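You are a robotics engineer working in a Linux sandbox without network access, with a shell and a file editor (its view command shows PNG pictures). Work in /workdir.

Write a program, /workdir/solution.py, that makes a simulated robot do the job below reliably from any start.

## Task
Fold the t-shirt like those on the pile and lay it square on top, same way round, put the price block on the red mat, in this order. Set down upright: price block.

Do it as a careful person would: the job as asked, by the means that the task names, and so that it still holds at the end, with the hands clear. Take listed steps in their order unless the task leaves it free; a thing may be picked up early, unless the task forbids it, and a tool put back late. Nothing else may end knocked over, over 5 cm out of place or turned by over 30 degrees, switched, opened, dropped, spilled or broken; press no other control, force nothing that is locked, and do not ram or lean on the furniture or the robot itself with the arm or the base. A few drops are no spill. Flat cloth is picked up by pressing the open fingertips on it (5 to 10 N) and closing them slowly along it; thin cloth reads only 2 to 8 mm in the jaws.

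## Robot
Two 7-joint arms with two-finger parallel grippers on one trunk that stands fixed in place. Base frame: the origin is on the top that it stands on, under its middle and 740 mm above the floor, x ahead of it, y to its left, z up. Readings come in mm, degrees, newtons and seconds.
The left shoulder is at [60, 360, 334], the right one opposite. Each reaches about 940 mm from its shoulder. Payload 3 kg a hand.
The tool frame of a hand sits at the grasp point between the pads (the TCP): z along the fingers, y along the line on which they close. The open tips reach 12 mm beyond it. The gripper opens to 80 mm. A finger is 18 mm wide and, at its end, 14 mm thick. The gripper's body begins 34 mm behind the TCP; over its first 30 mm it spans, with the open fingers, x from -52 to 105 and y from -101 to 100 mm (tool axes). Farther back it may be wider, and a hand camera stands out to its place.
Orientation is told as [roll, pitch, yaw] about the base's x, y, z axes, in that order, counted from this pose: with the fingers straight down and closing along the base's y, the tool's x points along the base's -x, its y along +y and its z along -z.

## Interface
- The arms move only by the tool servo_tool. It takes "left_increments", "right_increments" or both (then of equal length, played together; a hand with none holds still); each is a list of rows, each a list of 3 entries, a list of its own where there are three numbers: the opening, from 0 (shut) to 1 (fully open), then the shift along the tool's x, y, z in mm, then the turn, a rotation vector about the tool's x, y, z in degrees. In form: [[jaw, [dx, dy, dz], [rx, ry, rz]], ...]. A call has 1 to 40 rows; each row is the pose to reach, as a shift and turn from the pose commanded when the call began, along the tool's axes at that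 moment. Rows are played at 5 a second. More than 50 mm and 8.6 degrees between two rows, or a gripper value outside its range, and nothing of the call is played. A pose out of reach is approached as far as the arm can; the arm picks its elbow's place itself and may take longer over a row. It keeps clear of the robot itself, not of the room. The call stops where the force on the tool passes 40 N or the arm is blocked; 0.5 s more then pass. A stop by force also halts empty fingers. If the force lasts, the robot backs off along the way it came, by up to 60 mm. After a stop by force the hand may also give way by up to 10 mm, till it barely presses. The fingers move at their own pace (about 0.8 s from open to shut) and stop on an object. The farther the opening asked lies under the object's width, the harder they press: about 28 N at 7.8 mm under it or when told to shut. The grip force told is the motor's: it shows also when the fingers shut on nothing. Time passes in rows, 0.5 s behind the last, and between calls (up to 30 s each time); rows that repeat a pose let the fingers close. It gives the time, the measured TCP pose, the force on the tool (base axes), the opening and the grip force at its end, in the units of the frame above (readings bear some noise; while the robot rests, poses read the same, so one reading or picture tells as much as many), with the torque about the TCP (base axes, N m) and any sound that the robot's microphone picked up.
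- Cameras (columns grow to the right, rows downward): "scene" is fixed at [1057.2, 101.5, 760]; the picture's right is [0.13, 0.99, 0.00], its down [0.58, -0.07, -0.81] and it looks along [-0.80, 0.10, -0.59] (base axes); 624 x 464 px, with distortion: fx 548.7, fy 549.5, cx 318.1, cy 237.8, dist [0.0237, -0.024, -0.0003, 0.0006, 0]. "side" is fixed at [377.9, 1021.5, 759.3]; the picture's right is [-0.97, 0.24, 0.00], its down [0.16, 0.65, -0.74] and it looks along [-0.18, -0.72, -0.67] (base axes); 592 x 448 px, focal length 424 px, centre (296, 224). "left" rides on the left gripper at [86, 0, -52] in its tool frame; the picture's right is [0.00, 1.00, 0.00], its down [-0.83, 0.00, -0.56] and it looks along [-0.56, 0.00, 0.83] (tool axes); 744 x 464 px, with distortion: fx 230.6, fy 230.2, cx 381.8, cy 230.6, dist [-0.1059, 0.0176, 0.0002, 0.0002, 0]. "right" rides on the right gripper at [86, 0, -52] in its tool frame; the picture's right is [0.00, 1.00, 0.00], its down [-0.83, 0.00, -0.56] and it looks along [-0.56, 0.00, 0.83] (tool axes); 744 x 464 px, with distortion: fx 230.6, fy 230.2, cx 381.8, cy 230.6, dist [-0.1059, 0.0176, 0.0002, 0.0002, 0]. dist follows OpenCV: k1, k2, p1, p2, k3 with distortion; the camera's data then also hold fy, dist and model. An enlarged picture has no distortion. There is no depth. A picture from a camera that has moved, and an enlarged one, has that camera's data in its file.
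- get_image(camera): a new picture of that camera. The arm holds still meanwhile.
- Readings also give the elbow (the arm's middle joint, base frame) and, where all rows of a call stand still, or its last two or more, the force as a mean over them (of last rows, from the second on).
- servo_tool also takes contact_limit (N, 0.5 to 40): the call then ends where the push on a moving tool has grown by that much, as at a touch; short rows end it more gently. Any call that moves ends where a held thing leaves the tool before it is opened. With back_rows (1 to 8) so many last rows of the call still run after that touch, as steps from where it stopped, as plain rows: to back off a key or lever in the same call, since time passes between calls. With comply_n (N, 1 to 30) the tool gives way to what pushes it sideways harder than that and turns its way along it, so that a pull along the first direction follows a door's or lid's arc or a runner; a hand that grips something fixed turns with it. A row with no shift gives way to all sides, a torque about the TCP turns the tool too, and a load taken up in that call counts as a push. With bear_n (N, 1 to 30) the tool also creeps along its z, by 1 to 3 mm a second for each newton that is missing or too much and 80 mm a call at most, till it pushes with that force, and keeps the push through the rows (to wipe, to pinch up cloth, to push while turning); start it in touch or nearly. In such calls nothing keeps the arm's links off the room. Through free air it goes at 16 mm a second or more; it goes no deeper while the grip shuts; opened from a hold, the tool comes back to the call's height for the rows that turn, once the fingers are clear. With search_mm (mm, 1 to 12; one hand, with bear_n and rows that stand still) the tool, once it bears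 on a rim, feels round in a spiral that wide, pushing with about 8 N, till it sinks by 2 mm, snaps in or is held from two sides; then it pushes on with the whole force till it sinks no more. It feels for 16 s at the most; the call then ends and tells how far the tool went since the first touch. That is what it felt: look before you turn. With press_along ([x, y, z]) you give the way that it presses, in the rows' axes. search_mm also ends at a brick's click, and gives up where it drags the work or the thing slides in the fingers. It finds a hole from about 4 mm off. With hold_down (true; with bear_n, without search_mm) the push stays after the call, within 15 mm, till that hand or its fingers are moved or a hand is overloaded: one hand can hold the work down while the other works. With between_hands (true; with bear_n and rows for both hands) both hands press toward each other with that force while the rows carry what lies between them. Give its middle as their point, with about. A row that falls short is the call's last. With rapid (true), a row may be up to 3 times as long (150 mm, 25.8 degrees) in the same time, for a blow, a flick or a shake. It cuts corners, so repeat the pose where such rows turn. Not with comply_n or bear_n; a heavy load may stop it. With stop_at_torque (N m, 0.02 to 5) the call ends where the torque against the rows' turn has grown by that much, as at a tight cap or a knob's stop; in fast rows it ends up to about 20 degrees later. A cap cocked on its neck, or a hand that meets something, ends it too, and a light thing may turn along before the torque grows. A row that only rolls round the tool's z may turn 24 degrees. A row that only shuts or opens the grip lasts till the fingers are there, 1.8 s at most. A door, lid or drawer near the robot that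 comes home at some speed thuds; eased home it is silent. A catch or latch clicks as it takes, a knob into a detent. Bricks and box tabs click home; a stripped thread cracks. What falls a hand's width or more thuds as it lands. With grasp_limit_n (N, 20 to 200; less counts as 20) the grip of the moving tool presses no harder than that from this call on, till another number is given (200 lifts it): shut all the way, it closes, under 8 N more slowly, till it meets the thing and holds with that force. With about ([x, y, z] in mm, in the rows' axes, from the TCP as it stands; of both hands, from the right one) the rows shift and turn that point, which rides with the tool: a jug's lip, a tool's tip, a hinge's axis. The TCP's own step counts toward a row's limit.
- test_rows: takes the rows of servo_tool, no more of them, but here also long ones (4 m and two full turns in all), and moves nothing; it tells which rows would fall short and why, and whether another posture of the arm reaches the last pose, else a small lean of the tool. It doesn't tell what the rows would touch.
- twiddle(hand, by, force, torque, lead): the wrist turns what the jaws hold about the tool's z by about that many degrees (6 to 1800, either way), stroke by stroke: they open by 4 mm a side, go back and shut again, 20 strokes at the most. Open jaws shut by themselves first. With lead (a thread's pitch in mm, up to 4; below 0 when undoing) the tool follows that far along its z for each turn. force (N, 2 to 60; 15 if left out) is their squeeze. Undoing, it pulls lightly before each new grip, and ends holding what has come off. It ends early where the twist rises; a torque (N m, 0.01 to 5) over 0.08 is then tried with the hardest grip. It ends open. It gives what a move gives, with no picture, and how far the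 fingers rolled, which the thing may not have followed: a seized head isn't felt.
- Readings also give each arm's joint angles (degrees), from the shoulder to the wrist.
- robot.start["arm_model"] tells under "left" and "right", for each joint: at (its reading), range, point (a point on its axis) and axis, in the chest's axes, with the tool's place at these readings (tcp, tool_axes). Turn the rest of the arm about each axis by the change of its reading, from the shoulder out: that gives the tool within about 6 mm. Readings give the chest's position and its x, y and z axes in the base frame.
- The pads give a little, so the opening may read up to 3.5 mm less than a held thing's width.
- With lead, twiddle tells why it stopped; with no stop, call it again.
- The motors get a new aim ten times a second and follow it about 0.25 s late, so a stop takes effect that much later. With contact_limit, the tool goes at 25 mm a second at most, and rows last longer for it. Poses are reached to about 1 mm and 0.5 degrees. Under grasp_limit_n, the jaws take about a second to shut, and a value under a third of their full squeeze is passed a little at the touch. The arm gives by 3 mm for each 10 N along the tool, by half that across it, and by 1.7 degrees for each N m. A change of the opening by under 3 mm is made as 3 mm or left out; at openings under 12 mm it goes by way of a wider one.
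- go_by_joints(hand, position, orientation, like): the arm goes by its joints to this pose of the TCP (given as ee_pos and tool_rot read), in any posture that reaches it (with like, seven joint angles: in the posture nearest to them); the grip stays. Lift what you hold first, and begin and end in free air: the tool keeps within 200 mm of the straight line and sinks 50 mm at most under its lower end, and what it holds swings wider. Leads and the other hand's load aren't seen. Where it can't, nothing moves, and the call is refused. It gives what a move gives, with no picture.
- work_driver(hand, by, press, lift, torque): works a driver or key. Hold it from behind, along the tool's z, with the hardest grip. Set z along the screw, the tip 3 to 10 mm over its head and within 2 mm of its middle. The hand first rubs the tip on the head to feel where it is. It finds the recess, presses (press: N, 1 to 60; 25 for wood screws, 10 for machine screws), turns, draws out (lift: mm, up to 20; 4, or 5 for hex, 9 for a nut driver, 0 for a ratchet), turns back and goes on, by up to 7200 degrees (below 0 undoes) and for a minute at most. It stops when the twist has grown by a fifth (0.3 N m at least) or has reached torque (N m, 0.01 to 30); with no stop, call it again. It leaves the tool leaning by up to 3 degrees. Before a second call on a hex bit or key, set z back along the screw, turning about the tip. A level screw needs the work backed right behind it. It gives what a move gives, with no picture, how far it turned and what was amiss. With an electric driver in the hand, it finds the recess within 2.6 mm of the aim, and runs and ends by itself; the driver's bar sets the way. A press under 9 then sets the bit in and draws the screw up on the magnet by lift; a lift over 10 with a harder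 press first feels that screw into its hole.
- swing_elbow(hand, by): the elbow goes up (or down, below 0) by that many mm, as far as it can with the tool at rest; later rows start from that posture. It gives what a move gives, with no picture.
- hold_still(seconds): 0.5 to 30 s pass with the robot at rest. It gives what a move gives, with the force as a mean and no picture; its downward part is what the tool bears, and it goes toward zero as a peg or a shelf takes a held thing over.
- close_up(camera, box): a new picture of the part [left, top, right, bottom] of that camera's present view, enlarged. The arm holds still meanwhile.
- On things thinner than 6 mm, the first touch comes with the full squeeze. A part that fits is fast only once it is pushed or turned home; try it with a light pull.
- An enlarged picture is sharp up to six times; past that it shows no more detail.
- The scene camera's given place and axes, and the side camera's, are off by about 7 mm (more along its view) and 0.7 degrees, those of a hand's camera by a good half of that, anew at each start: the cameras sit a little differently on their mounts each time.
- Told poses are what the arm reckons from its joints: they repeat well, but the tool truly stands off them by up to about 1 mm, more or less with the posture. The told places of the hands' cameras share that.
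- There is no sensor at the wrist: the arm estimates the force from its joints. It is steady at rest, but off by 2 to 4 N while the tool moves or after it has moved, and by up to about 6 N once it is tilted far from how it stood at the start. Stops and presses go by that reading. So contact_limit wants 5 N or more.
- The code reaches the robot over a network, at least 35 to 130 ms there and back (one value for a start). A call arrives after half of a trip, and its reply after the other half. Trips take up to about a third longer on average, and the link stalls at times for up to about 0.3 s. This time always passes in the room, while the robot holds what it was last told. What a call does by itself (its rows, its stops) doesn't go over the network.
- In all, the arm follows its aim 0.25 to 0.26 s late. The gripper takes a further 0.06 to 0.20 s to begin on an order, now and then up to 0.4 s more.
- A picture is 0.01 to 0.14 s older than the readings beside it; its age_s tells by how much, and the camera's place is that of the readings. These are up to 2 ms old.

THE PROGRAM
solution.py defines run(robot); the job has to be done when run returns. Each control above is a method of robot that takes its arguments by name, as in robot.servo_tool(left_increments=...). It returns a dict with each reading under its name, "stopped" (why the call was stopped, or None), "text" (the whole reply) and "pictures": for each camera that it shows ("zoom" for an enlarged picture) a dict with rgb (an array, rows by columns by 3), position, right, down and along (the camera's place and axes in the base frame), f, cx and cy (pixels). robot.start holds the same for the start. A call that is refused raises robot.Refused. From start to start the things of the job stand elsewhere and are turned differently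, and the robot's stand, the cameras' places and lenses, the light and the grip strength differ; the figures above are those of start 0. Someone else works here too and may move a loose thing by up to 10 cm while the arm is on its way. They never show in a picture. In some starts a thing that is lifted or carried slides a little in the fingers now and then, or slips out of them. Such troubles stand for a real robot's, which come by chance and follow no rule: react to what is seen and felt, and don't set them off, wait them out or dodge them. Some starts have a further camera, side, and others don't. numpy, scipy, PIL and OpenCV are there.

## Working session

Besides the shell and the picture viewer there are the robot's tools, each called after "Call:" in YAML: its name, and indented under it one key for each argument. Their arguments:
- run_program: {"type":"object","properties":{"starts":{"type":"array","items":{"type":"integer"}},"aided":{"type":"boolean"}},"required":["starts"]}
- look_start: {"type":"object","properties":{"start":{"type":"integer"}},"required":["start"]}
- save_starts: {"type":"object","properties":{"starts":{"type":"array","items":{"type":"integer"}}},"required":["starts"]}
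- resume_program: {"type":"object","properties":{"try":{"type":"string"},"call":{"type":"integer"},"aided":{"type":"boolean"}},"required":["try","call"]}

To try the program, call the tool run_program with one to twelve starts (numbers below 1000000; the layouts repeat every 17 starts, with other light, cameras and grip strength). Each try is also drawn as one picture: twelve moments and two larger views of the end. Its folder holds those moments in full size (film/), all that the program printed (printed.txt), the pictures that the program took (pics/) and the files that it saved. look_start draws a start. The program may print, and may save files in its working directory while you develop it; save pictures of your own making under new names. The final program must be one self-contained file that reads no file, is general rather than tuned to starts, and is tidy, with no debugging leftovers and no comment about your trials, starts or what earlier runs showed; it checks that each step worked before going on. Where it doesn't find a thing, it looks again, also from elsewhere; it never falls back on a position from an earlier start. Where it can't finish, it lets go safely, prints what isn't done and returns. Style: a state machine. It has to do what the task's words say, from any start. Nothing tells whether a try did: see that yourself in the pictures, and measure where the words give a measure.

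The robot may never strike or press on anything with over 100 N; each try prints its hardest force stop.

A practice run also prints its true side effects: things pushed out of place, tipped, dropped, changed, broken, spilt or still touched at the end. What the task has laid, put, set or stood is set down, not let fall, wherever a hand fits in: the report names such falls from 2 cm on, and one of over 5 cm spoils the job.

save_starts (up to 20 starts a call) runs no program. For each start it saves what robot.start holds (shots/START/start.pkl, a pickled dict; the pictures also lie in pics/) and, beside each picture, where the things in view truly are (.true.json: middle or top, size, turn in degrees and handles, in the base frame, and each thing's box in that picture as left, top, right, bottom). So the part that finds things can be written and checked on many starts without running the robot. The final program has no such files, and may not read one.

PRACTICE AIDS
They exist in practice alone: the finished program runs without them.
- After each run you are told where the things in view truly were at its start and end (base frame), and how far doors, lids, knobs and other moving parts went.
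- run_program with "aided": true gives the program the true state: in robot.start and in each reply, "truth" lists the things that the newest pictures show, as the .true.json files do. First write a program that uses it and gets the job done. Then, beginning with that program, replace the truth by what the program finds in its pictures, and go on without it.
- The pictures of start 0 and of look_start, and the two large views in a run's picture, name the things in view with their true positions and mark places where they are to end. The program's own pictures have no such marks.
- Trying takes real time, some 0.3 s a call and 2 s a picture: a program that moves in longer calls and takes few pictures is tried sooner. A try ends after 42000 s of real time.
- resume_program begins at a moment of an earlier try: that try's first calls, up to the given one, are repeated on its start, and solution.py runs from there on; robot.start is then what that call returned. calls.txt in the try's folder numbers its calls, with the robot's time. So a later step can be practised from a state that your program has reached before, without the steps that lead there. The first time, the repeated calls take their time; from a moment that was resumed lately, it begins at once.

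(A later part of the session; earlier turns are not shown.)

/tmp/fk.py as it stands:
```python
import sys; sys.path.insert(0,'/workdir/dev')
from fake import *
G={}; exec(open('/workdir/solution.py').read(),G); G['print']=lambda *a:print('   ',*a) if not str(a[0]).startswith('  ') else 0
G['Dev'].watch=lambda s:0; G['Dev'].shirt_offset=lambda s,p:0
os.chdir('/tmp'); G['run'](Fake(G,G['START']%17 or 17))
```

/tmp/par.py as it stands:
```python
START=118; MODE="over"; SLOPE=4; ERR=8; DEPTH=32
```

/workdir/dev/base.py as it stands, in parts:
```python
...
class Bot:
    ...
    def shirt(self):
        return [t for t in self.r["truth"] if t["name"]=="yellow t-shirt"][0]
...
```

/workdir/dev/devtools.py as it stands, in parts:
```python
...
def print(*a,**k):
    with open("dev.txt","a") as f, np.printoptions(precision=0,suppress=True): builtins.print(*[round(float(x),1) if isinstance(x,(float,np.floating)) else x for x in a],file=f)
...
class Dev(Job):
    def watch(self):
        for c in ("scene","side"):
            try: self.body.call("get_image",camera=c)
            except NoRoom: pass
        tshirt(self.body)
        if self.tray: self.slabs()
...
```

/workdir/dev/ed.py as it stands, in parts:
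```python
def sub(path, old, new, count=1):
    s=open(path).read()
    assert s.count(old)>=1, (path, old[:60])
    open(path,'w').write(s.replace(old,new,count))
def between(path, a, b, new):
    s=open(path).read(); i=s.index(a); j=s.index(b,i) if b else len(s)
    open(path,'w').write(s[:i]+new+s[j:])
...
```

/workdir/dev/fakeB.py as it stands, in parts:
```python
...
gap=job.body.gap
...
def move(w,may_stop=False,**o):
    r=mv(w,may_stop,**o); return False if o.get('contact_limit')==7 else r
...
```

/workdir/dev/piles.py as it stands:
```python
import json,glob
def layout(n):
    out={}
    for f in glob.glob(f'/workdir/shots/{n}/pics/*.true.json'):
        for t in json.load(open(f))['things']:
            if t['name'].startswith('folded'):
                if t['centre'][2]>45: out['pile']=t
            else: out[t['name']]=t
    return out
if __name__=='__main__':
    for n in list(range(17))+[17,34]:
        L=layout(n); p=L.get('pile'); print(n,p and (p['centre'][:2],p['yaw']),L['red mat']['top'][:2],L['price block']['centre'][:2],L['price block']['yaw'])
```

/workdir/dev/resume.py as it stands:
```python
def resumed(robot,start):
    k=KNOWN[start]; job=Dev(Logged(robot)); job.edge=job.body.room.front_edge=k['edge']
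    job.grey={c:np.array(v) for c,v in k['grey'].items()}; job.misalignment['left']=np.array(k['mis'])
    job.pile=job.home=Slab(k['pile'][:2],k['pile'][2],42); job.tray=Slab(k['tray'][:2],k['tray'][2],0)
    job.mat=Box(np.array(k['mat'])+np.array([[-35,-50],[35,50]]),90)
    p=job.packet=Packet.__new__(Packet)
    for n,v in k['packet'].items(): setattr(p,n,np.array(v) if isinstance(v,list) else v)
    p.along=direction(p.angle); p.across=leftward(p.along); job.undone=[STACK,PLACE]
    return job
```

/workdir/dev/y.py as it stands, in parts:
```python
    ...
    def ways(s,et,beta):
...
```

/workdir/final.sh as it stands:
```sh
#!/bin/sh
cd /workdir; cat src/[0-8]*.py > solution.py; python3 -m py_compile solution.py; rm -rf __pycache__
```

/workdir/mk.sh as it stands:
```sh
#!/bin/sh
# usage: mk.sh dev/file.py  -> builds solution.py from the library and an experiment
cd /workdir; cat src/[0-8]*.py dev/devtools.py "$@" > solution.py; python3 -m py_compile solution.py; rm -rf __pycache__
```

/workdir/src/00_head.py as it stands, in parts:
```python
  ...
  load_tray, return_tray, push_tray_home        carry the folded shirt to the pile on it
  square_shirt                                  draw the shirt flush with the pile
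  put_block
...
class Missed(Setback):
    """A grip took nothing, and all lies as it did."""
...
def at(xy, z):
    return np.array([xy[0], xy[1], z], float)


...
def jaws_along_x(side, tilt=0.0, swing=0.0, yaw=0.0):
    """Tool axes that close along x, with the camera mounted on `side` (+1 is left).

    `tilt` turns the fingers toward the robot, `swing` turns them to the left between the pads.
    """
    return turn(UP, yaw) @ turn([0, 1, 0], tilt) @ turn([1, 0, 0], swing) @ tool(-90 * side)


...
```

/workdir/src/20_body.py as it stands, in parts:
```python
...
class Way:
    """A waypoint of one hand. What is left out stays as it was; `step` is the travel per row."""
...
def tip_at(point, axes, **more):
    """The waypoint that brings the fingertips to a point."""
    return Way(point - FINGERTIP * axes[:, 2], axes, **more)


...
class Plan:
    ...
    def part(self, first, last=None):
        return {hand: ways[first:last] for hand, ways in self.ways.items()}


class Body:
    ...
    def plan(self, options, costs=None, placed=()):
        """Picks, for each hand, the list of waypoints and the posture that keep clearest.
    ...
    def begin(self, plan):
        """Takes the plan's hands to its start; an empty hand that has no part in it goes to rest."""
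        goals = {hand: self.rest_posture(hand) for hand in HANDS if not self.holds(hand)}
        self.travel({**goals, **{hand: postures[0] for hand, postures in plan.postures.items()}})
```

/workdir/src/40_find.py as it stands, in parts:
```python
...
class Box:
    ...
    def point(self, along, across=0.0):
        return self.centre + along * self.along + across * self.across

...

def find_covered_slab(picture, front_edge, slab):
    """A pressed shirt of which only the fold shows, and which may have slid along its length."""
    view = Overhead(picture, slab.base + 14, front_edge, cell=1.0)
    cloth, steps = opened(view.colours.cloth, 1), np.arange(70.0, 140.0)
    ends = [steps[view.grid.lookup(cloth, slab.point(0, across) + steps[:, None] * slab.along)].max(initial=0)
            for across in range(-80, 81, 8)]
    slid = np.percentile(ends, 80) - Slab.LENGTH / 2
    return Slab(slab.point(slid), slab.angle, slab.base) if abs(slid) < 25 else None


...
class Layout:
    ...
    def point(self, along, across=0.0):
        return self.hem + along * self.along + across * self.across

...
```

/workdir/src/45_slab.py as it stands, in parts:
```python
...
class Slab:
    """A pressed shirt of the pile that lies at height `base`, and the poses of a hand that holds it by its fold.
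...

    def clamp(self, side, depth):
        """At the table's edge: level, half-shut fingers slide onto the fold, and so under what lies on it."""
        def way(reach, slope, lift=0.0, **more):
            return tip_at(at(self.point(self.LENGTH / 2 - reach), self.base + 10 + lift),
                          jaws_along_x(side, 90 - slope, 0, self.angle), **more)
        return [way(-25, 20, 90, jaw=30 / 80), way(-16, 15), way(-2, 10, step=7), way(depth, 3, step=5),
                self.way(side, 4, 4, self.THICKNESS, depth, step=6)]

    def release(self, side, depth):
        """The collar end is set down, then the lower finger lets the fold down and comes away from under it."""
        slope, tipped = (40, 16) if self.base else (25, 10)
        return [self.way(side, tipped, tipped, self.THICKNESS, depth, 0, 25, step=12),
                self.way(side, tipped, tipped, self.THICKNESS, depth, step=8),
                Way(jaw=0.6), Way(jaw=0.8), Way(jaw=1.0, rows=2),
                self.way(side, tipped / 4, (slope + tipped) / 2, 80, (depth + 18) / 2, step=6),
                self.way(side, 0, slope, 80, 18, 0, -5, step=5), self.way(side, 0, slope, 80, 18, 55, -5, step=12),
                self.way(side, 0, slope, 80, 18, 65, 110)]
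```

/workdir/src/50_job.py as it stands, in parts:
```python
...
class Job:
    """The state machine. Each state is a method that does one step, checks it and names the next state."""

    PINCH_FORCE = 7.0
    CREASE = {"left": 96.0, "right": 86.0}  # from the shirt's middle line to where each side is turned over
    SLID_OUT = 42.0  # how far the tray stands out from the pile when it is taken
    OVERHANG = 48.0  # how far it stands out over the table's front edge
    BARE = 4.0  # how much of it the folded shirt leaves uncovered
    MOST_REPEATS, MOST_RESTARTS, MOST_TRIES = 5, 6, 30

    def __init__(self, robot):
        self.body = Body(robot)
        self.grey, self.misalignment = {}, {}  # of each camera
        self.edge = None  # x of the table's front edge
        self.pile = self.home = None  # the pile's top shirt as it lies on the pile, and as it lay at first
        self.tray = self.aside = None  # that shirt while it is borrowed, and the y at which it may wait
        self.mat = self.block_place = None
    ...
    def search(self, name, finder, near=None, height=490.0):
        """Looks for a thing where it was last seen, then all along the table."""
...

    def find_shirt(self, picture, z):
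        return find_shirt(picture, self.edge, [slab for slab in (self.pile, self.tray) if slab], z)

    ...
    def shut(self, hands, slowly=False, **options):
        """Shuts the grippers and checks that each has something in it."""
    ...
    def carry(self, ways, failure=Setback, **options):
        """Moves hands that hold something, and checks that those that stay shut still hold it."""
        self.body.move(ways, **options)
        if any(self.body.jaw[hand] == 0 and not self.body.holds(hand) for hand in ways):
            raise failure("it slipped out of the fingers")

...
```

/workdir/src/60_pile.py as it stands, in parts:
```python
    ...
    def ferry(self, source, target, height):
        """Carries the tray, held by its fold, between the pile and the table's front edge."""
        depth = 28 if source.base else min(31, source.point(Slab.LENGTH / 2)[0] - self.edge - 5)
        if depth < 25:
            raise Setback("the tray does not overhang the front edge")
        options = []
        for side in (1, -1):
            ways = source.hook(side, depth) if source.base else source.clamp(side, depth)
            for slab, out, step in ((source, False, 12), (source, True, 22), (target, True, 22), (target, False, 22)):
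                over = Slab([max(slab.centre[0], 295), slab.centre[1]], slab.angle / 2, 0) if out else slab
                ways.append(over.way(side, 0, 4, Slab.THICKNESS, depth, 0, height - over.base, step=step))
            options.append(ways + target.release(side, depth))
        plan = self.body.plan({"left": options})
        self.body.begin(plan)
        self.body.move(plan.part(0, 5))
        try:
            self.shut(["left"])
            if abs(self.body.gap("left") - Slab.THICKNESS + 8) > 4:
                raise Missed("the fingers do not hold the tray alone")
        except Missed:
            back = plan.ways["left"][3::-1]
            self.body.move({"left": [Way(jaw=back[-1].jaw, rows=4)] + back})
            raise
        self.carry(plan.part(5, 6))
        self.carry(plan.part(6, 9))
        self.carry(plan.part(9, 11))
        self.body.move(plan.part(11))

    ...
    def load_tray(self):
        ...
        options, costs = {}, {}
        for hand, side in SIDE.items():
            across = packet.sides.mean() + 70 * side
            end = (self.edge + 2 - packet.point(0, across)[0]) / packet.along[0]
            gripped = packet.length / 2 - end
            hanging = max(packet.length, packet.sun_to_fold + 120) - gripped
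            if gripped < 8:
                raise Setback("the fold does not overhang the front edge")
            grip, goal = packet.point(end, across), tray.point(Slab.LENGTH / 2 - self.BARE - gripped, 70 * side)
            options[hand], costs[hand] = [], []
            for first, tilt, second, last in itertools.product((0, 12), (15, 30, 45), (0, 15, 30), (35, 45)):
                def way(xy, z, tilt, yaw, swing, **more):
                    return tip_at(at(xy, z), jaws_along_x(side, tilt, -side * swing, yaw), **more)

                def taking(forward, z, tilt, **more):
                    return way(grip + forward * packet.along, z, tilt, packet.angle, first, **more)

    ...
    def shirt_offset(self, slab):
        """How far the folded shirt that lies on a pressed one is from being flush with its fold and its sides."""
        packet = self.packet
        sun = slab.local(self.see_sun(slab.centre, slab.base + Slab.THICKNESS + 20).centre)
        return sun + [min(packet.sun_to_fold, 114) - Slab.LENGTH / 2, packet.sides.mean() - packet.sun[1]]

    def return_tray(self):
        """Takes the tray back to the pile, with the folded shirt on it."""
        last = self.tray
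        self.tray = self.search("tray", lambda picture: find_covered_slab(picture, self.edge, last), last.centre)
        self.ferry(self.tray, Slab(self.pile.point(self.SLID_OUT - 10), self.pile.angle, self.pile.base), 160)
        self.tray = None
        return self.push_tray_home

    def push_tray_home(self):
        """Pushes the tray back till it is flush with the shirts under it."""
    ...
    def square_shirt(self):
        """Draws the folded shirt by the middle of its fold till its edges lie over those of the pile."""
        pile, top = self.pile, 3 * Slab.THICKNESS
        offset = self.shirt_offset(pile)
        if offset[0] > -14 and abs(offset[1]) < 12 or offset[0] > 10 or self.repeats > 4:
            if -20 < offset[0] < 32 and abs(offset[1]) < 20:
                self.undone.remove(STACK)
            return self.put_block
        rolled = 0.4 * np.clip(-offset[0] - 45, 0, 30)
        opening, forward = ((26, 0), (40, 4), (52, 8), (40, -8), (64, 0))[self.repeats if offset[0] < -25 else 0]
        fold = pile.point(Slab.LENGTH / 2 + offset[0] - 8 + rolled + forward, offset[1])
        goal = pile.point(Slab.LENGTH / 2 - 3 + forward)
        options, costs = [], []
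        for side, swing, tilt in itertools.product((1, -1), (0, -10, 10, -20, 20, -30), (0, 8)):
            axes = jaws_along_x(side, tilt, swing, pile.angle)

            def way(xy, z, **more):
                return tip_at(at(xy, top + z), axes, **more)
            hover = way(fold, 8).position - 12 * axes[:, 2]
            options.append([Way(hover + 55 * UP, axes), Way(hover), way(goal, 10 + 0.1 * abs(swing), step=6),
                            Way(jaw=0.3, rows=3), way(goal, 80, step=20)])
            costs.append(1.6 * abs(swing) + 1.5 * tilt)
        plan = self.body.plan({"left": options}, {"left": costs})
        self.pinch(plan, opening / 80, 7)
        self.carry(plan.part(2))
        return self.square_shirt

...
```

```bash
cd /workdir; cp -r src dev/src_044; cd dev; python3 - <<'E'
from ed import *
between(S,'    def clamp(self','    def release(self','''    def clamp(self, side, depth):
        """At the table's edge: open fingers reach over the fold, and what lies on it, till they are nearly level."""
        def way(reach, slope, z, **more):
            return tip_at(at(self.point(self.LENGTH / 2 - reach), self.base + z),
                          jaws_along_x(side, 90 - slope, 0, self.angle), **more)
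        return [way(-15, 25, 100, jaw=1.0), way(-10, 25, 26), way(5, 16, 25, step=12), way(20, 9, 25, step=12),
                self.way(side, 4, 4, self.THICKNESS, depth, step=12)]

''')
between(F,'def find_covered_slab','def find_shirt(','')
sub(J,'''    BARE = 4.0  # how much of it the folded shirt leaves uncovered\n''','')
sub(P,'min(31, source.point','min(37, source.point')
sub(P,'if depth < 25:','if depth < 28:')
sub(P,'''            if abs(self.body.gap("left") - Slab.THICKNESS + 8) > 4:
                raise Missed("the fingers do not hold the tray alone")
        except Missed:
            back = plan.ways["left"][3::-1]
            self.body.move({"left": [Way(jaw=back[-1].jaw, rows=4)] + back})
''','''            if not 9 < self.body.gap("left") < (17 if source.base else 40):
                raise Missed("what the fingers hold is not the tray")
        except Missed:
            self.body.move({"left": [Way(jaw=1.0, rows=4)] + plan.ways["left"][3::-1]})
''')
sub(P,'tray.point(Slab.LENGTH / 2 - self.BARE - gripped, 70 * side)','tray.point(end - 3, 70 * side)')
sub(P,'''        """Takes the tray back to the pile, with the folded shirt on it."""
        last = self.tray
        self.tray = self.search("tray", lambda picture: find_covered_slab(picture, self.edge, last), last.centre)
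''','''        """Takes the tray back to the pile, gripping it together with the folded shirt."""
''')
sub(P,'''        """Draws the folded shirt by the middle of its fold till its edges lie over those of the pile."""''','''        """Checks that the folded shirt's edges lie over those of the pile; if not, draws it there by its fold."""''')
sub(P,'''        rolled = 0.4 * np.clip(-offset[0] - 45, 0, 30)
        opening, forward = ((26, 0), (40, 4), (52, 8), (40, -8), (64, 0))[self.repeats if offset[0] < -25 else 0]
        fold = pile.point(Slab.LENGTH / 2 + offset[0] - 8 + rolled + forward, offset[1])
''','''        opening, forward = ((26, 0), (40, 4), (52, 8), (40, -8), (64, 0))[self.repeats if offset[0] < -25 else 0]
        fold = pile.point(Slab.LENGTH / 2 + offset[0] - 8 + forward, offset[1])
''')
sub(H,'draw the shirt flush with the pile','check that it lies flush with the pile, or draw it there')
E
grep -n "end = \|gripped = \|grip, goal" /workdir/src/60_pile.py; cd /workdir; ./mk.sh; sed -i "/find_covered_slab/d" dev/fakeB.py; cd dev; for n in 0 3 5 8 12 13 16; do python3 fakeB.py $n 2>&1 | tail -8; done; cat fakeD.py | head -40
```

```text
105:            end = (self.edge + 2 - packet.point(0, across)[0]) / packet.along[0]
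106:            gripped = packet.length / 2 - end
110:            grip, goal = packet.point(end, across), tray.point(end - 3, 70 * side)
LAYOUT 0
    block -> [382. 743.]
    PLAN square_shirt 29 {'l': 22}
    PLAN square_shirt 30 {'l': 22}
    block -> [347. 515.]
LAYOUT 3
    block -> [382. 835.]
    PLAN square_shirt 28 {'l': 0}
    PLAN square_shirt 28 {'l': 0}
    block -> [347. 565.]
LAYOUT 5
    PLAN square_shirt 13 {'l': 1} l.joint4=12@[235, 592, 94]
    PLAN square_shirt 13 {'l': 1} l.joint4=12@[232, 595, 94]
    block -> [397. 565.]
     !! clearance {'left': 8, 'between': 454}
     !! clearance {'left': 7, 'between': 454}
     !! clearance {'left': 7, 'between': 454}
     !! clearance {'left': 7, 'between': 454}
     !! clearance {'left': 7, 'between': 454}
     !! clearance {'left': 7, 'between': 454}
     !! clearance {'left': 9, 'between': 454}
    block -> [397. 465.]
LAYOUT 12
    PLAN square_shirt 35 {'l': 22}
    PLAN square_shirt 35 {'l': 22}
    block -> [397. 515.]
LAYOUT 13
     !! clearance {'left': 7, 'between': 229}
    PLAN square_shirt 26 {'l': 18}
    PLAN square_shirt 27 {'l': 18}
    block -> [397. 515.]
LAYOUT 16
    PLAN square_shirt 30 {'l': 22}
    PLAN square_shirt 31 {'l': 22}
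    block -> [397. 465.]
"""layout 9 with made-up sightings"""
from fake import *
from piles import layout
import time
G={}; exec(open('/workdir/solution.py').read(),G); G['print']=lambda *a:print('   ',*[x for x in a if isinstance(x,(str,int,dict))]) if a[0]=='PLAN' and (a[2]>-1 or a[1]!='shove') else 0; g=type('g',(),G)
n=9; L=layout(n); os.chdir('/tmp'); edge=L['red mat']['top'][0]+85
f=Fake(G,n); f.room.front_edge=edge; job=g.Job(f); job.edge=job.body.room.front_edge=edge
def rect(c,a,l,w):
    v=g.direction(a); u=g.leftward(v); return g.Box(np.array([np.array(c)+i*l/2*v+j*w/2*u for i,j in ((1,1),(1,-1),(-1,-1),(-1,1))]),a)
job.pile=job.home=pile=g.Slab(L['pile']['centre'][:2],L['pile']['yaw']-90,42); W=dict(slab=pile,block=rect(L['price block']['centre'][:2],L['price block']['yaw'],56,28))
rng=np.random.default_rng(int(sys.argv[1])); sd=float(sys.argv[2])
def fs(p,e,base,near=None):
    if base==21: s=g.Slab(job.pile.centre+sd*rng.normal(size=2),job.pile.angle+sd/3*rng.normal(),21); print('      pile',s.centre.round(),round(s.angle)); return s
    return W['slab'] if base else g.Slab(near-[3,0],0,0)
G['find_slab']=fs
G['find_block']=lambda *a:W['block']; G['find_mat']=lambda *a:rect(L['red mat']['top'][:2],90,100,70)
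pk=rect((edge+27-109,5),4,218,172); pk.sun=np.array([10,2]); pk.sun_to_fold=99; pk.sides=np.array([-80,80]); job.mat=G['find_mat']()
def check_packet(): return job.load_tray if job.tray.is_in_the_middle() else job.fetch_tray
def lift_heap():
    b=job.body; b.begin(b.plan({'right':[[g.Way(job.hanging_place('right'),g.tool(-30))]]})); b.move({'right':[g.Way(jaw=0)]}); job.holder='right'; return job.make_room()
def take_tip(): job.holder=None; job.body.move({'right':[g.Way(jaw=1)]}); job.packet=pk; return job.check_packet
job.check_packet=check_packet; job.lift_heap=lift_heap; job.take_tip=take_tip
offs=iter([[-42,0],[-44,3],[8,0]]); job.shirt_offset=lambda s:np.array(next(offs))
gap=job.body.gap
def fakegap(h):
    fr=sys._getframe(1)
    return 13 if fr.f_code.co_name=='ferry' else fr.f_locals['width'] if fr.f_code.co_name=='move_block' else gap(h)
job.body.gap=fakegap
mb=job.move_block
def move_block(b,goal,l): print('    block ->',goal.round()); mb(b,goal,l); W['block']=rect(goal,90,56,28)
job.move_block=move_block
G['find_rim']=lambda *a:486.0
state=job.clear_front
try:
  while state:
    name=state.__name__; t=time.time(); nx=state(); print(name,'%.1fs'%(time.time()-t)); job.repeats=job.repeats+1 if nx==state else 0; state=nx
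    if name=='slide_tray_out': W['slab']=g.Slab(pile.point(42),pile.angle,42)
except g.Setback as e: print('    SETBACK',state.__name__,e)
print(job.undone)
```

```bash
cd /workdir/dev; sed -i "s/^G\['find_slab'\]=fs/G['find_slab']=fs; G['find_sun']=lambda p,e,z,near:rect(near,0,5,5)/" fakeD.py; python3 fakeD.py 1 3 2>&1 | grep -v 'pile \[' | tail -40 | tr '\n' ';' | cut -c1-1800; echo; cd ..; ./final.sh; awk 'length>120' solution.py | wc -l; grep -n "BARE\|covered_slab" solution.py; python3 -m pyflakes solution.py 2>&1 | head; cp solution.py dev/final_v2.py
```

```text
     !! clearance {'left': 6, 'between': 241};     !! clearance {'left': 6, 'between': 233};slide_tray_out 0.4s;slide_tray_out 0.0s;    PLAN ferry 35 {'l': 0};fetch_tray 0.2s;    PLAN lift_heap 35 {'r': 0};lift_heap 0.0s;    PLAN hang_at 35 {'r': 0};    PLAN shove 7 {'l': 0} l.joint4=6@[280, 146, 72];     !! clearance {'left': 8, 'between': 276};     !! clearance {'left': 8, 'between': 355};     !! clearance {'left': 6, 'between': 114};shove_pile_aside 0.3s;    PLAN hang_at 35 {'r': 0};shove_pile_aside 0.1s;take_tip 0.0s;check_packet 0.0s;    PLAN ferry 35 {'l': 1};fetch_tray 0.1s;check_packet 0.0s;    PLAN load_tray 35 {'l': 25, 'r': 23};load_tray 3.9s;    PLAN shove 34 {'r': 0};shove_pile_home 0.4s;shove_pile_home 0.1s;    PLAN ferry 35 {'l': 1};return_tray 0.1s;    PLAN push_tray_home 35 {'l': 0};push_tray_home 0.1s;    PLAN square_shirt 35 {'l': 0};square_shirt 0.2s;    PLAN square_shirt 35 {'l': 0};square_shirt 0.2s;square_shirt 0.0s;    block -> [397. 115.];    PLAN move_block 23 {'l': 220};put_block 2.4s;put_block 0.1s;['fold the t-shirt'];

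0
python3.13: No module named pyflakes
```

Call:
run_program:
  starts: [129,131,132,133,135,136,139,141,142,143,144,145]

```text
start 129: the program ran to its end; ended at 423 s after 183 calls; force stops 0; side effects: none; picture: runs/047_start129/film.png
truly, at the start (base frame, mm): yellow t-shirt middle [217.0, -90.0, 26.0], its own corners (two of the hem, then the upper outer ends) [[200.0, -82.0, 1.0], [228.0, -143.0, 1.0], [246.0, -181.0, 5.0], [159.0, -10.0, 1.0]], the middle of its top edge [206.0, -205.0, 1.0], 24% lying open; price block middle [381.0, 722.0, 18.0], turned 26.0 degrees; red mat top [397.0, 565.0, 3.0], turned 90.0 degrees; folded yellow t-shirt middle [105.0, 610.0, 52.0], turned 103.0 degrees; folded yellow t-shirt middle [98.0, 612.0, 31.0], turned 104.0 degrees; folded yellow t-shirt middle [94.0, 603.0, 10.0], turned 102.0 degrees
truly, at the end (base frame, mm): yellow t-shirt middle [108.0, 610.0, 76.0], its own corners (two of the hem, then the upper outer ends) [[52.0, 566.0, 69.0], [23.0, 616.0, 71.0], [54.0, 597.0, 77.0], [64.0, 594.0, 75.0]], the middle of its top edge [11.0, 570.0, 72.0], 29% lying open; price block middle [397.0, 565.0, 21.0], turned 0.0 degrees; red mat top [397.0, 565.0, 3.0], turned 90.0 degrees; folded yellow t-shirt middle [105.0, 609.0, 52.0], turned 105.0 degrees; folded yellow t-shirt middle [97.0, 612.0, 31.0], turned 104.0 degrees; folded yellow t-shirt middle [93.0, 603.0, 10.0], turned 102.0 degrees
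The job is done.

start 131: the program ran to its end; ended at 398 s after 168 calls; force stops 0; side effects: none; picture: runs/047_start131/film.png
truly, at the start (base frame, mm): yellow t-shirt middle [241.0, -1.0, 26.0], its own corners (two of the hem, then the upper outer ends) [[222.0, 0.0, 1.0], [272.0, -45.0, 1.0], [303.0, -73.0, 5.0], [157.0, 50.0, 1.0]], the middle of its top edge [276.0, -111.0, 1.0], 24% lying open; price block middle [372.0, 766.0, 18.0], turned -173.0 degrees; red mat top [397.0, 515.0, 3.0], turned 90.0 degrees; folded yellow t-shirt middle [145.0, 580.0, 52.0], turned 69.0 degrees; folded yellow t-shirt middle [146.0, 587.0, 31.0], turned 70.0 degrees; folded yellow t-shirt middle [139.0, 582.0, 10.0], turned 67.0 degrees
truly, at the end (base frame, mm): yellow t-shirt middle [145.0, 579.0, 76.0], its own corners (two of the hem, then the upper outer ends) [[83.0, 569.0, 70.0], [94.0, 654.0, 78.0], [95.0, 614.0, 63.0], [74.0, 573.0, 64.0]], the middle of its top edge [37.0, 615.0, 63.0], 29% lying open; price block middle [398.0, 513.0, 21.0], turned -176.0 degrees; red mat top [397.0, 515.0, 3.0], turned 90.0 degrees; folded yellow t-shirt middle [147.0, 580.0, 52.0], turned 71.0 degrees; folded yellow t-shirt middle [144.0, 588.0, 31.0], turned 70.0 degrees; folded yellow t-shirt middle [138.0, 582.0, 10.0], turned 67.0 degrees
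The job is done.

start 132: the program ran to its end; ended at 400 s after 168 calls; force stops 0; side effects: none; picture: runs/047_start132/film.png
truly, at the start (base frame, mm): yellow t-shirt middle [184.0, -95.0, 26.0], its own corners (two of the hem, then the upper outer ends) [[168.0, -86.0, 1.0], [192.0, -148.0, 1.0], [208.0, -187.0, 5.0], [131.0, -12.0, 1.0]], the middle of its top edge [167.0, -209.0, 1.0], 24% lying open; price block middle [425.0, 641.0, 18.0], turned 118.0 degrees; red mat top [397.0, 515.0, 3.0], turned 90.0 degrees; folded yellow t-shirt middle [214.0, 557.0, 52.0], turned 62.0 degrees; folded yellow t-shirt middle [216.0, 560.0, 31.0], turned 63.0 degrees; folded yellow t-shirt middle [208.0, 558.0, 10.0], turned 61.0 degrees
truly, at the end (base frame, mm): yellow t-shirt middle [226.0, 553.0, 78.0], its own corners (two of the hem, then the upper outer ends) [[158.0, 569.0, 69.0], [186.0, 627.0, 78.0], [204.0, 629.0, 74.0], [169.0, 527.0, 89.0]], the middle of its top edge [141.0, 599.0, 64.0], 26% lying open; price block middle [397.0, 517.0, 21.0], turned 86.0 degrees; red mat top [397.0, 515.0, 3.0], turned 90.0 degrees; folded yellow t-shirt middle [214.0, 558.0, 52.0], turned 62.0 degrees; folded yellow t-shirt middle [215.0, 561.0, 31.0], turned 63.0 degrees; folded yellow t-shirt middle [208.0, 558.0, 10.0], turned 61.0 degrees
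The job is done.

start 133: the program ran to its end; ended at 453 s after 220 calls; force stops 0; side effects: shop tees was pushed out of place; picture: runs/047_start133/film.png
truly, at the start (base frame, mm): yellow t-shirt middle [238.0, -13.0, 26.0], its own corners (two of the hem, then the upper outer ends) [[220.0, -6.0, 1.0], [254.0, -64.0, 1.0], [275.0, -100.0, 5.0], [172.0, 61.0, 1.0]], the middle of its top edge [238.0, -128.0, 1.0], 24% lying open; price block middle [355.0, 675.0, 18.0], turned -122.0 degrees; red mat top [347.0, 565.0, 3.0], turned 90.0 degrees; folded yellow t-shirt middle [149.0, 591.0, 52.0], turned 75.0 degrees; folded yellow t-shirt middle [148.0, 603.0, 31.0], turned 76.0 degrees; folded yellow t-shirt middle [142.0, 597.0, 10.0], turned 73.0 degrees
truly, at the end (base frame, mm): yellow t-shirt middle [302.0, 524.0, 28.0], its own corners (two of the hem, then the upper outer ends) [[405.0, 442.0, 13.0], [327.0, 516.0, 4.0], [323.0, 449.0, 2.0], [297.0, 437.0, 24.0]], the middle of its top edge [310.0, 464.0, 8.0], 19% lying open; price block middle [355.0, 675.0, 18.0], turned -122.0 degrees; red mat top [347.0, 565.0, 3.0], turned 90.0 degrees; folded yellow t-shirt middle [308.0, 236.0, 10.0], turned 90.0 degrees
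Setback in put_block: the red mat was not found
Setback in put_block: the red mat was not found
Setback in put_block: the red mat was not found
Setback in put_block: the red mat was not found
Setback in put_block: the red mat was not found
Setback in put_block: the red mat was not found
Not done: lay it square on the pile; put the price block on the red mat.

start 135: the program ran to its end; ended at 419 s after 190 calls; force stops 0; side effects: none; picture: runs/047_start135/film.png
truly, at the start (base frame, mm): yellow t-shirt middle [290.0, -196.0, 26.0], its own corners (two of the hem, then the upper outer ends) [[274.0, -185.0, 1.0], [293.0, -249.0, 1.0], [305.0, -289.0, 5.0], [244.0, -108.0, 1.0]], the middle of its top edge [262.0, -307.0, 1.0], 24% lying open; price block middle [334.0, 724.0, 18.0], turned 92.0 degrees; red mat top [397.0, 465.0, 3.0], turned 90.0 degrees; folded yellow t-shirt middle [178.0, 539.0, 52.0], turned 78.0 degrees; folded yellow t-shirt middle [177.0, 554.0, 31.0], turned 79.0 degrees; folded yellow t-shirt middle [171.0, 547.0, 10.0], turned 77.0 degrees
truly, at the end (base frame, mm): yellow t-shirt middle [180.0, 538.0, 78.0], its own corners (two of the hem, then the upper outer ends) [[128.0, 513.0, 90.0], [129.0, 615.0, 83.0], [133.0, 538.0, 91.0], [106.0, 565.0, 66.0]], the middle of its top edge [90.0, 573.0, 64.0], 26% lying open; price block middle [394.0, 467.0, 21.0], turned -2.0 degrees; red mat top [397.0, 465.0, 3.0], turned 90.0 degrees; folded yellow t-shirt middle [178.0, 541.0, 52.0], turned 79.0 degrees; folded yellow t-shirt middle [174.0, 555.0, 31.0], turned 80.0 degrees; folded yellow t-shirt middle [169.0, 548.0, 10.0], turned 77.0 degrees
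Setback in put_block: stopped in row 12 (left hand): the force on the tool changed by as much as was asked; the commanded pose now lies on the row's line, as far along as the tool got
The job is done.

start 136: the program ran to its end; ended at 459 s after 198 calls; force stops 0; side effects: none; picture: runs/047_start136/film.png
truly, at the start (base frame, mm): yellow t-shirt middle [233.0, -87.0, 26.0], its own corners (two of the hem, then the upper outer ends) [[215.0, -82.0, 1.0], [254.0, -136.0, 1.0], [279.0, -170.0, 5.0], [161.0, -20.0, 1.0]], the middle of its top edge [244.0, -201.0, 1.0], 24% lying open; price block middle [302.0, 683.0, 18.0], turned -17.0 degrees; red mat top [347.0, 515.0, 3.0], turned 90.0 degrees; folded yellow t-shirt middle [92.0, 570.0, 52.0], turned 102.0 degrees; folded yellow t-shirt middle [86.0, 571.0, 31.0], turned 104.0 degrees; folded yellow t-shirt middle [81.0, 563.0, 10.0], turned 101.0 degrees
truly, at the end (base frame, mm): yellow t-shirt middle [91.0, 572.0, 77.0], its own corners (two of the hem, then the upper outer ends) [[31.0, 523.0, 75.0], [22.0, 616.0, 81.0], [37.0, 617.0, 76.0], [57.0, 548.0, 78.0]], the middle of its top edge [-19.0, 545.0, 64.0], 28% lying open; price block middle [345.0, 515.0, 21.0], turned -18.0 degrees; red mat top [347.0, 515.0, 3.0], turned 90.0 degrees; folded yellow t-shirt middle [89.0, 571.0, 52.0], turned 102.0 degrees; folded yellow t-shirt middle [84.0, 571.0, 31.0], turned 104.0 degrees; folded yellow t-shirt middle [81.0, 563.0, 10.0], turned 101.0 degrees
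Setback in clear_front: stopped in row 1 (left hand): the force on the tool changed by as much as was asked; the commanded pose now lies on the row's line, as far along as the tool got
The job is done.

start 139: the program ran to its end; ended at 524 s after 240 calls; force stops 0; side effects: shop tees was pushed out of place; picture: runs/047_start139/film.png
truly, at the start (base frame, mm): yellow t-shirt middle [176.0, -32.0, 26.0], its own corners (two of the hem, then the upper outer ends) [[159.0, -24.0, 1.0], [189.0, -83.0, 1.0], [208.0, -121.0, 5.0], [114.0, 46.0, 1.0]], the middle of its top edge [169.0, -146.0, 1.0], 24% lying open; price block middle [372.0, 685.0, 18.0], turned 116.0 degrees; red mat top [347.0, 565.0, 3.0], turned 90.0 degrees; folded yellow t-shirt middle [167.0, 654.0, 52.0], turned 109.0 degrees; folded yellow t-shirt middle [161.0, 660.0, 31.0], turned 110.0 degrees; folded yellow t-shirt middle [158.0, 651.0, 10.0], turned 108.0 degrees
truly, at the end (base frame, mm): yellow t-shirt middle [316.0, 646.0, 31.0], its own corners (two of the hem, then the upper outer ends) [[352.0, 563.0, 4.0], [340.0, 672.0, 3.0], [322.0, 599.0, 16.0], [346.0, 584.0, 8.0]], the middle of its top edge [306.0, 581.0, 21.0], 18% lying open; price block middle [346.0, 530.0, 26.0], turned 175.0 degrees; red mat top [347.0, 565.0, 3.0], turned 90.0 degrees; folded yellow t-shirt middle [364.0, 308.0, 10.0], turned 116.0 degrees
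Setback in put_block: the red mat was not found
Setback in put_block: the red mat was not found
Setback in put_block: the red mat was not found
Setback in put_block: the red mat was not found
Setback in put_block: the red mat was not found
Not done: put the price block on the red mat.

start 141: the program ran to its end; ended at 456 s after 219 calls; force stops 1, the hardest at 49 N; side effects: shop tees was pushed out of place; picture: runs/047_start141/film.png
truly, at the start (base frame, mm): yellow t-shirt middle [248.0, -52.0, 26.0], its own corners (two of the hem, then the upper outer ends) [[229.0, -50.0, 1.0], [277.0, -96.0, 1.0], [308.0, -125.0, 5.0], [164.0, 1.0, 1.0]], the middle of its top edge [280.0, -162.0, 1.0], 24% lying open; price block middle [399.0, 756.0, 18.0], turned -127.0 degrees; red mat top [397.0, 565.0, 3.0], turned 90.0 degrees; folded yellow t-shirt middle [177.0, 574.0, 52.0], turned 108.0 degrees; folded yellow t-shirt middle [171.0, 579.0, 31.0], turned 109.0 degrees; folded yellow t-shirt middle [167.0, 570.0, 10.0], turned 106.0 degrees
truly, at the end (base frame, mm): yellow t-shirt middle [294.0, 581.0, 44.0], its own corners (two of the hem, then the upper outer ends) [[329.0, 544.0, 26.0], [278.0, 535.0, 47.0], [282.0, 503.0, 55.0], [340.0, 523.0, 25.0]], the middle of its top edge [246.0, 485.0, 50.0], 19% lying open; price block middle [399.0, 756.0, 18.0], turned -127.0 degrees; red mat top [397.0, 565.0, 3.0], turned 90.0 degrees; folded yellow t-shirt middle [363.0, 453.0, 12.0], turned 143.0 degrees
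Setback in put_block: the red mat was not found
Setback in put_block: the red mat was not found
Setback in put_block: the red mat was not found
Setback in put_block: the red mat was not found
Setback in put_block: the red mat was not found
Setback in put_block: the red mat was not found
Not done: put the price block on the red mat.

start 142: the program ran to its end; ended at 403 s after 184 calls; force stops 0; side effects: none; picture: runs/047_start142/film.png
truly, at the start (base frame, mm): yellow t-shirt middle [213.0, 25.0, 26.0], its own corners (two of the hem, then the upper outer ends) [[198.0, 37.0, 1.0], [214.0, -28.0, 1.0], [225.0, -69.0, 5.0], [170.0, 115.0, 1.0]], the middle of its top edge [181.0, -85.0, 1.0], 24% lying open; price block middle [398.0, 606.0, 18.0], turned 98.0 degrees; red mat top [347.0, 565.0, 3.0], turned 90.0 degrees; folded yellow t-shirt middle [130.0, 587.0, 52.0], turned 83.0 degrees; folded yellow t-shirt middle [128.0, 598.0, 31.0], turned 84.0 degrees; folded yellow t-shirt middle [122.0, 595.0, 10.0], turned 82.0 degrees
truly, at the end (base frame, mm): yellow t-shirt middle [133.0, 588.0, 77.0], its own corners (two of the hem, then the upper outer ends) [[59.0, 567.0, 85.0], [61.0, 633.0, 74.0], [103.0, 648.0, 72.0], [82.0, 543.0, 76.0]], the middle of its top edge [39.0, 605.0, 66.0], 26% lying open; price block middle [347.0, 564.0, 21.0], turned -173.0 degrees; red mat top [347.0, 565.0, 3.0], turned 90.0 degrees; folded yellow t-shirt middle [129.0, 588.0, 52.0], turned 84.0 degrees; folded yellow t-shirt middle [126.0, 598.0, 31.0], turned 84.0 degrees; folded yellow t-shirt middle [121.0, 595.0, 10.0], turned 82.0 degrees
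The job is done.

start 143: the program ran to its end; ended at 405 s after 167 calls; force stops 0; side effects: none; picture: runs/047_start143/film.png
truly, at the start (base frame, mm): yellow t-shirt middle [258.0, -45.0, 26.0], its own corners (two of the hem, then the upper outer ends) [[239.0, -45.0, 1.0], [290.0, -88.0, 1.0], [322.0, -115.0, 5.0], [171.0, 3.0, 1.0]], the middle of its top edge [296.0, -154.0, 1.0], 24% lying open; price block middle [326.0, 578.0, 18.0], turned 95.0 degrees; red mat top [397.0, 515.0, 3.0], turned 90.0 degrees
truly, at the end (base frame, mm): yellow t-shirt middle [144.0, 559.0, 77.0], its own corners (two of the hem, then the upper outer ends) [[55.0, 572.0, 81.0], [82.0, 648.0, 72.0], [113.0, 610.0, 72.0], [100.0, 551.0, 79.0]], the middle of its top edge [47.0, 585.0, 70.0], 26% lying open; price block middle [394.0, 517.0, 21.0], turned 96.0 degrees; red mat top [397.0, 515.0, 3.0], turned 90.0 degrees; folded yellow t-shirt middle [134.0, 565.0, 52.0], turned 69.0 degrees; folded yellow t-shirt middle [136.0, 572.0, 31.0], turned 69.0 degrees; folded yellow t-shirt middle [129.0, 567.0, 10.0], turned 66.0 degrees
The job is done.

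start 144: the program ran to its end; ended at 901 s after 444 calls; force stops 0; side effects: none; picture: runs/047_start144/film.png
truly, at the start (base frame, mm): yellow t-shirt middle [254.0, -52.0, 26.0], its own corners (two of the hem, then the upper outer ends) [[236.0, -47.0, 1.0], [276.0, -101.0, 1.0], [302.0, -134.0, 5.0], [180.0, 14.0, 1.0]], the middle of its top edge [268.0, -166.0, 1.0], 24% lying open; price block middle [396.0, 600.0, 18.0], turned 73.0 degrees; red mat top [397.0, 465.0, 3.0], turned 90.0 degrees; folded yellow t-shirt middle [212.0, 546.0, 52.0], turned 87.0 degrees; folded yellow t-shirt middle [208.0, 555.0, 31.0], turned 88.0 degrees; folded yellow t-shirt middle [203.0, 551.0, 10.0], turned 85.0 degrees
truly, at the end (base frame, mm): yellow t-shirt middle [226.0, 546.0, 77.0], its own corners (two of the hem, then the upper outer ends) [[136.0, 533.0, 74.0], [152.0, 603.0, 79.0], [191.0, 603.0, 77.0], [193.0, 527.0, 89.0]], the middle of its top edge [122.0, 537.0, 65.0], 25% lying open; price block middle [395.0, 466.0, 21.0], turned -14.0 degrees; red mat top [397.0, 465.0, 3.0], turned 90.0 degrees; folded yellow t-shirt middle [211.0, 548.0, 52.0], turned 88.0 degrees; folded yellow t-shirt middle [207.0, 554.0, 31.0], turned 88.0 degrees; folded yellow t-shirt middle [202.0, 551.0, 10.0], turned 86.0 degrees
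Setback in fold_right_side: the fingers shut on nothing
Setback in fold_in_half: stopped in row 12 (left hand): the arm was blocked (arm near the other arm); the commanded pose is now the measured one
Setback in lay_flat: the hem does not lie free
The job is done.

start 145: the program ran to its end; ended at 552 s after 223 calls; force stops 0; side effects: none; picture: runs/047_start145/film.png
truly, at the start (base frame, mm): yellow t-shirt middle [315.0, -424.0, 26.0], its own corners (two of the hem, then the upper outer ends) [[299.0, -415.0, 1.0], [324.0, -477.0, 1.0], [340.0, -516.0, 5.0], [261.0, -341.0, 1.0]], the middle of its top edge [298.0, -538.0, 1.0], 24% lying open; price block middle [372.0, 234.0, 18.0], turned -26.0 degrees; red mat top [397.0, 115.0, 3.0], turned 90.0 degrees
truly, at the end (base frame, mm): yellow t-shirt middle [219.0, 37.0, 77.0], its own corners (two of the hem, then the upper outer ends) [[149.0, 4.0, 72.0], [134.0, 80.0, 70.0], [192.0, 102.0, 73.0], [172.0, 42.0, 74.0]], the middle of its top edge [115.0, 33.0, 67.0], 27% lying open; price block middle [398.0, 114.0, 21.0], turned 63.0 degrees; red mat top [397.0, 115.0, 3.0], turned 90.0 degrees; folded yellow t-shirt middle [216.0, 43.0, 52.0], turned 84.0 degrees; folded yellow t-shirt middle [210.0, 44.0, 31.0], turned 83.0 degrees; folded yellow t-shirt middle [210.0, 40.0, 10.0], turned 85.0 degrees
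The job is done.
```

```bash
cd /workdir; for s in 133 139 141; do echo $s; ls runs/047_start$s/film | tr '\n' ' '; echo; sed -n '128,175p' runs/047_start$s/calls.txt | awk '{printf "%s:%s:%s ",$1,$2,substr($4,1,5)}'; echo; done
```

```text
133
00_0s.png 01_23s.png 02_42s.png 03_68s.png 04_102s.png 05_128s.png 06_163s.png 07_198s.png 08_247s.png 09_320s.png 10_379s.png 11_453s.png 
128:306.0:servo 129:308.0:servo 130:313.9:servo 131:319.9:servo 132:322.5:servo 133:324.9:go_by 134:327.8:go_by 135:329.4:servo 136:329.4:get_i 137:332.2:go_by 138:334.6:servo 139:340.6:servo 140:343.8:servo 141:348.9:servo 142:351.1:servo 143:356.3:servo 144:359.2:go_by 145:363.2:servo 146:364.9:go_by 147:365.0:get_i 148:366.6:go_by 149:366.7:get_i 150:368.6:go_by 151:368.7:get_i 152:371.8:go_by 153:371.9:get_i 154:374.0:go_by 155:375.8:go_by 156:377.2:servo 157:377.2:get_i 158:379.1:go_by 159:380.9:go_by 160:381.0:get_i 161:382.5:go_by 162:382.6:get_i 163:383.7:go_by 164:383.7:get_i 165:386.6:go_by 166:386.7:get_i 167:388.8:go_by 168:390.6:go_by 169:390.6:get_i 170:392.5:go_by 171:394.3:go_by 172:394.4:get_i 173:396.1:go_by 174:396.1:get_i 175:397.3:go_by 
139
00_0s.png 01_25s.png 02_50s.png 03_77s.png 04_104s.png 05_137s.png 06_170s.png 07_219s.png 08_282s.png 09_352s.png 10_442s.png 11_524s.png 
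128:309.9:servo 129:310.0:get_i 130:310.2:get_i 131:313.2:go_by 132:317.0:servo 133:318.8:servo 134:320.4:servo 135:326.3:servo 136:329.3:servo 137:333.7:servo 138:336.7:go_by 139:336.7:get_i 140:339.2:go_by 141:339.3:get_i 142:346.0:go_by 143:349.6:go_by 144:351.6:servo 145:353.4:servo 146:358.6:servo 147:363.6:servo 148:366.1:servo 149:368.8:go_by 150:371.9:go_by 151:373.4:servo 152:373.5:get_i 153:376.5:go_by 154:378.8:servo 155:384.8:servo 156:388.0:servo 157:394.0:servo 158:396.2:servo 159:401.9:servo 160:403.4:go_by 161:406.2:go_by 162:410.4:servo 163:412.4:go_by 164:412.5:get_i 165:414.6:go_by 166:414.6:get_i 167:417.6:go_by 168:417.6:get_i 169:419.9:go_by 170:420.0:get_i 171:423.2:go_by 172:423.3:get_i 173:424.5:servo 174:426.7:servo 175:428.5:servo 
141
00_0s.png 01_25s.png 02_44s.png 03_73s.png 04_98s.png 05_130s.png 06_155s.png 07_209s.png 08_247s.png 09_314s.png 10_374s.png 11_456s.png 
128:303.0:servo 129:308.2:servo 130:313.8:servo 131:316.8:servo 132:319.2:go_by 133:322.1:go_by 134:323.8:servo 135:323.9:get_i 136:326.8:go_by 137:329.2:servo 138:335.2:servo 139:338.4:servo 140:343.8:servo 141:346.1:servo 142:351.8:servo 143:354.8:go_by 144:359.0:servo 145:361.1:go_by 146:361.2:get_i 147:363.8:go_by 148:363.9:get_i 149:366.1:go_by 150:366.2:get_i 151:368.8:go_by 152:368.9:get_i 153:370.9:go_by 154:372.7:go_by 155:374.3:servo 156:374.4:get_i 157:376.4:go_by 158:378.2:go_by 159:378.3:get_i 160:380.8:go_by 161:380.9:get_i 162:382.2:go_by 163:382.4:get_i 164:385.7:go_by 165:385.8:get_i 166:388.5:go_by 167:390.3:go_by 168:390.4:get_i 169:392.3:go_by 170:394.1:go_by 171:394.2:get_i 172:396.1:go_by 173:396.2:get_i 174:398.3:go_by 175:398.4:get_i 
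```

View /workdir/runs/047_start133/film.png

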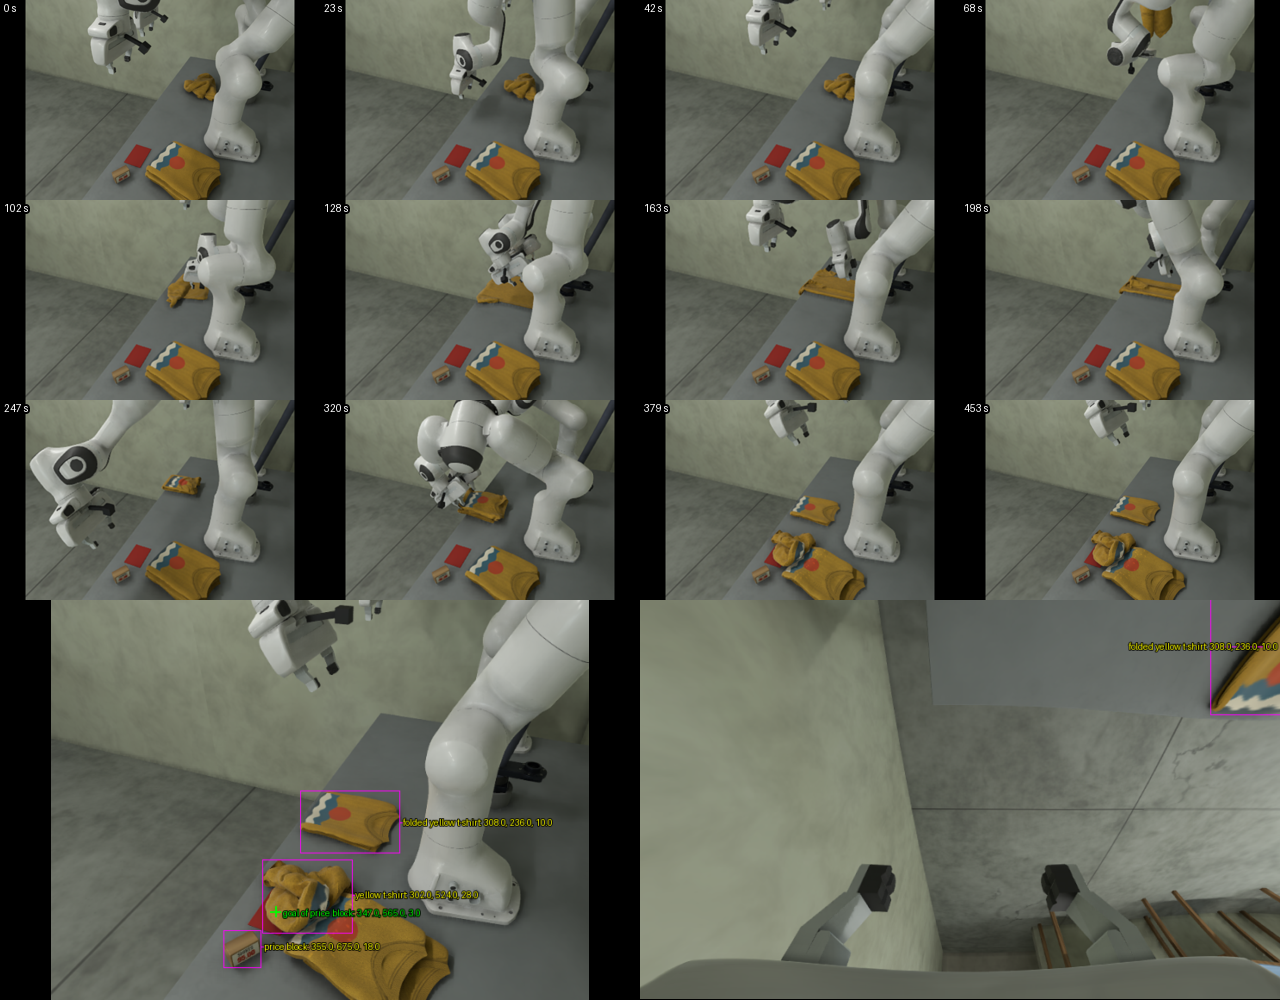

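```bash
cd /workdir; cat > dev/e29.py <<'E'
def scoop(self,side,depth):
    def way(reach,z,slope,**more):
        axes=jaws_along_x(side,90-slope,0,self.angle); upward=axes[:,1]*np.sign(axes[2,1])
        return tip_at(at(self.point(self.LENGTH/2-reach),self.base+z)-15*upward,axes,**more)
    return [way(-36,100,45,jaw=30/80),way(-32,0,45),way(-7,-2,30,step=10),way(-7,9,30,step=6),way(0,22,28,step=5),way(14,24,14,step=5),way(depth,24,3,step=6),self.way(side,4,4,self.THICKNESS,depth,step=6)]
Slab.clamp=scoop
def release(self,side,depth):
    return [self.way(side,16,16,self.THICKNESS,depth,0,25,step=12),self.way(side,16,16,self.THICKNESS,depth,step=8),
        Way(jaw=0.35),Way(jaw=0.5,rows=2),self.way(side,6,30,40,20,step=6),self.way(side,0,42,42,11,0,-2,step=5),Way(),
        self.way(side,0,42,42,11,45,0,step=10),self.way(side,0,42,42,11,60,110)]
if SMALL: Slab.release=release
def ferry(job,source,target,height,depth):
    options=[]
    for side in (1,-1):
        ways=source.clamp(side,depth); n=len(ways)
        for slab,out,step in ((source,False,12),(source,True,22),(target,True,22),(target,False,22)):
            over=Slab([max(slab.centre[0],295),slab.centre[1]],slab.angle/2,0) if out else slab
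            ways.append(over.way(side,0,SLOPE,Slab.THICKNESS,depth,0,height-over.base,step=step))
        options.append(ways+target.release(side,depth))
    plan=job.body.plan({"left":options},{"left":[0,0]}); job.body.begin(plan)
    def at_(name): print("AT",name); job.watch()
    job.body.move(plan.part(0,3)); at_("touch"); job.body.move(plan.part(3,5)); at_("risen"); job.body.move(plan.part(5,n)); at_("in")
    job.shut(["left"]); at_("shut")
    job.carry(plan.part(n,n+1)); at_("lifted")
    job.carry(plan.part(n+1,n+4)); at_("over")
    job.carry(plan.part(n+4,n+6)); at_("down")
    job.body.move(plan.part(n+6,n+11)); at_("laid")
    job.body.move(plan.part(n+11)); at_("free")
def run(robot):
    job=resumed(robot,START); print("BEGIN")
    try:
        ferry(job,Slab(job.tray.point(-8),job.tray.angle,0),Slab(job.pile.point(32),job.pile.angle,42),160,31)
        job.push_tray_home(); job.shirt_offset(job.pile)
    except Exception:
        import traceback; print(traceback.format_exc()); job.watch()
E
echo 'START=118; SMALL=1; SLOPE=0' > /tmp/par.py; ./mk.sh dev/known044.py dev/resume.py /tmp/par.py dev/e29.py; cd dev; python3 /tmp/fk.py | grep -v AT
```

```text
    BEGIN
    PLAN ferry 25 {'l': 0}
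     !! clearance {'left': -102, 'between': 455}
     !! clearance {'left': -102, 'between': 455}
     !! clearance {'left': -137, 'between': 454}
     !! clearance {'left': -102, 'between': 455}
     !! clearance {'left': -102, 'between': 455}
    PLAN push_tray_home 35 {'l': 0}
```

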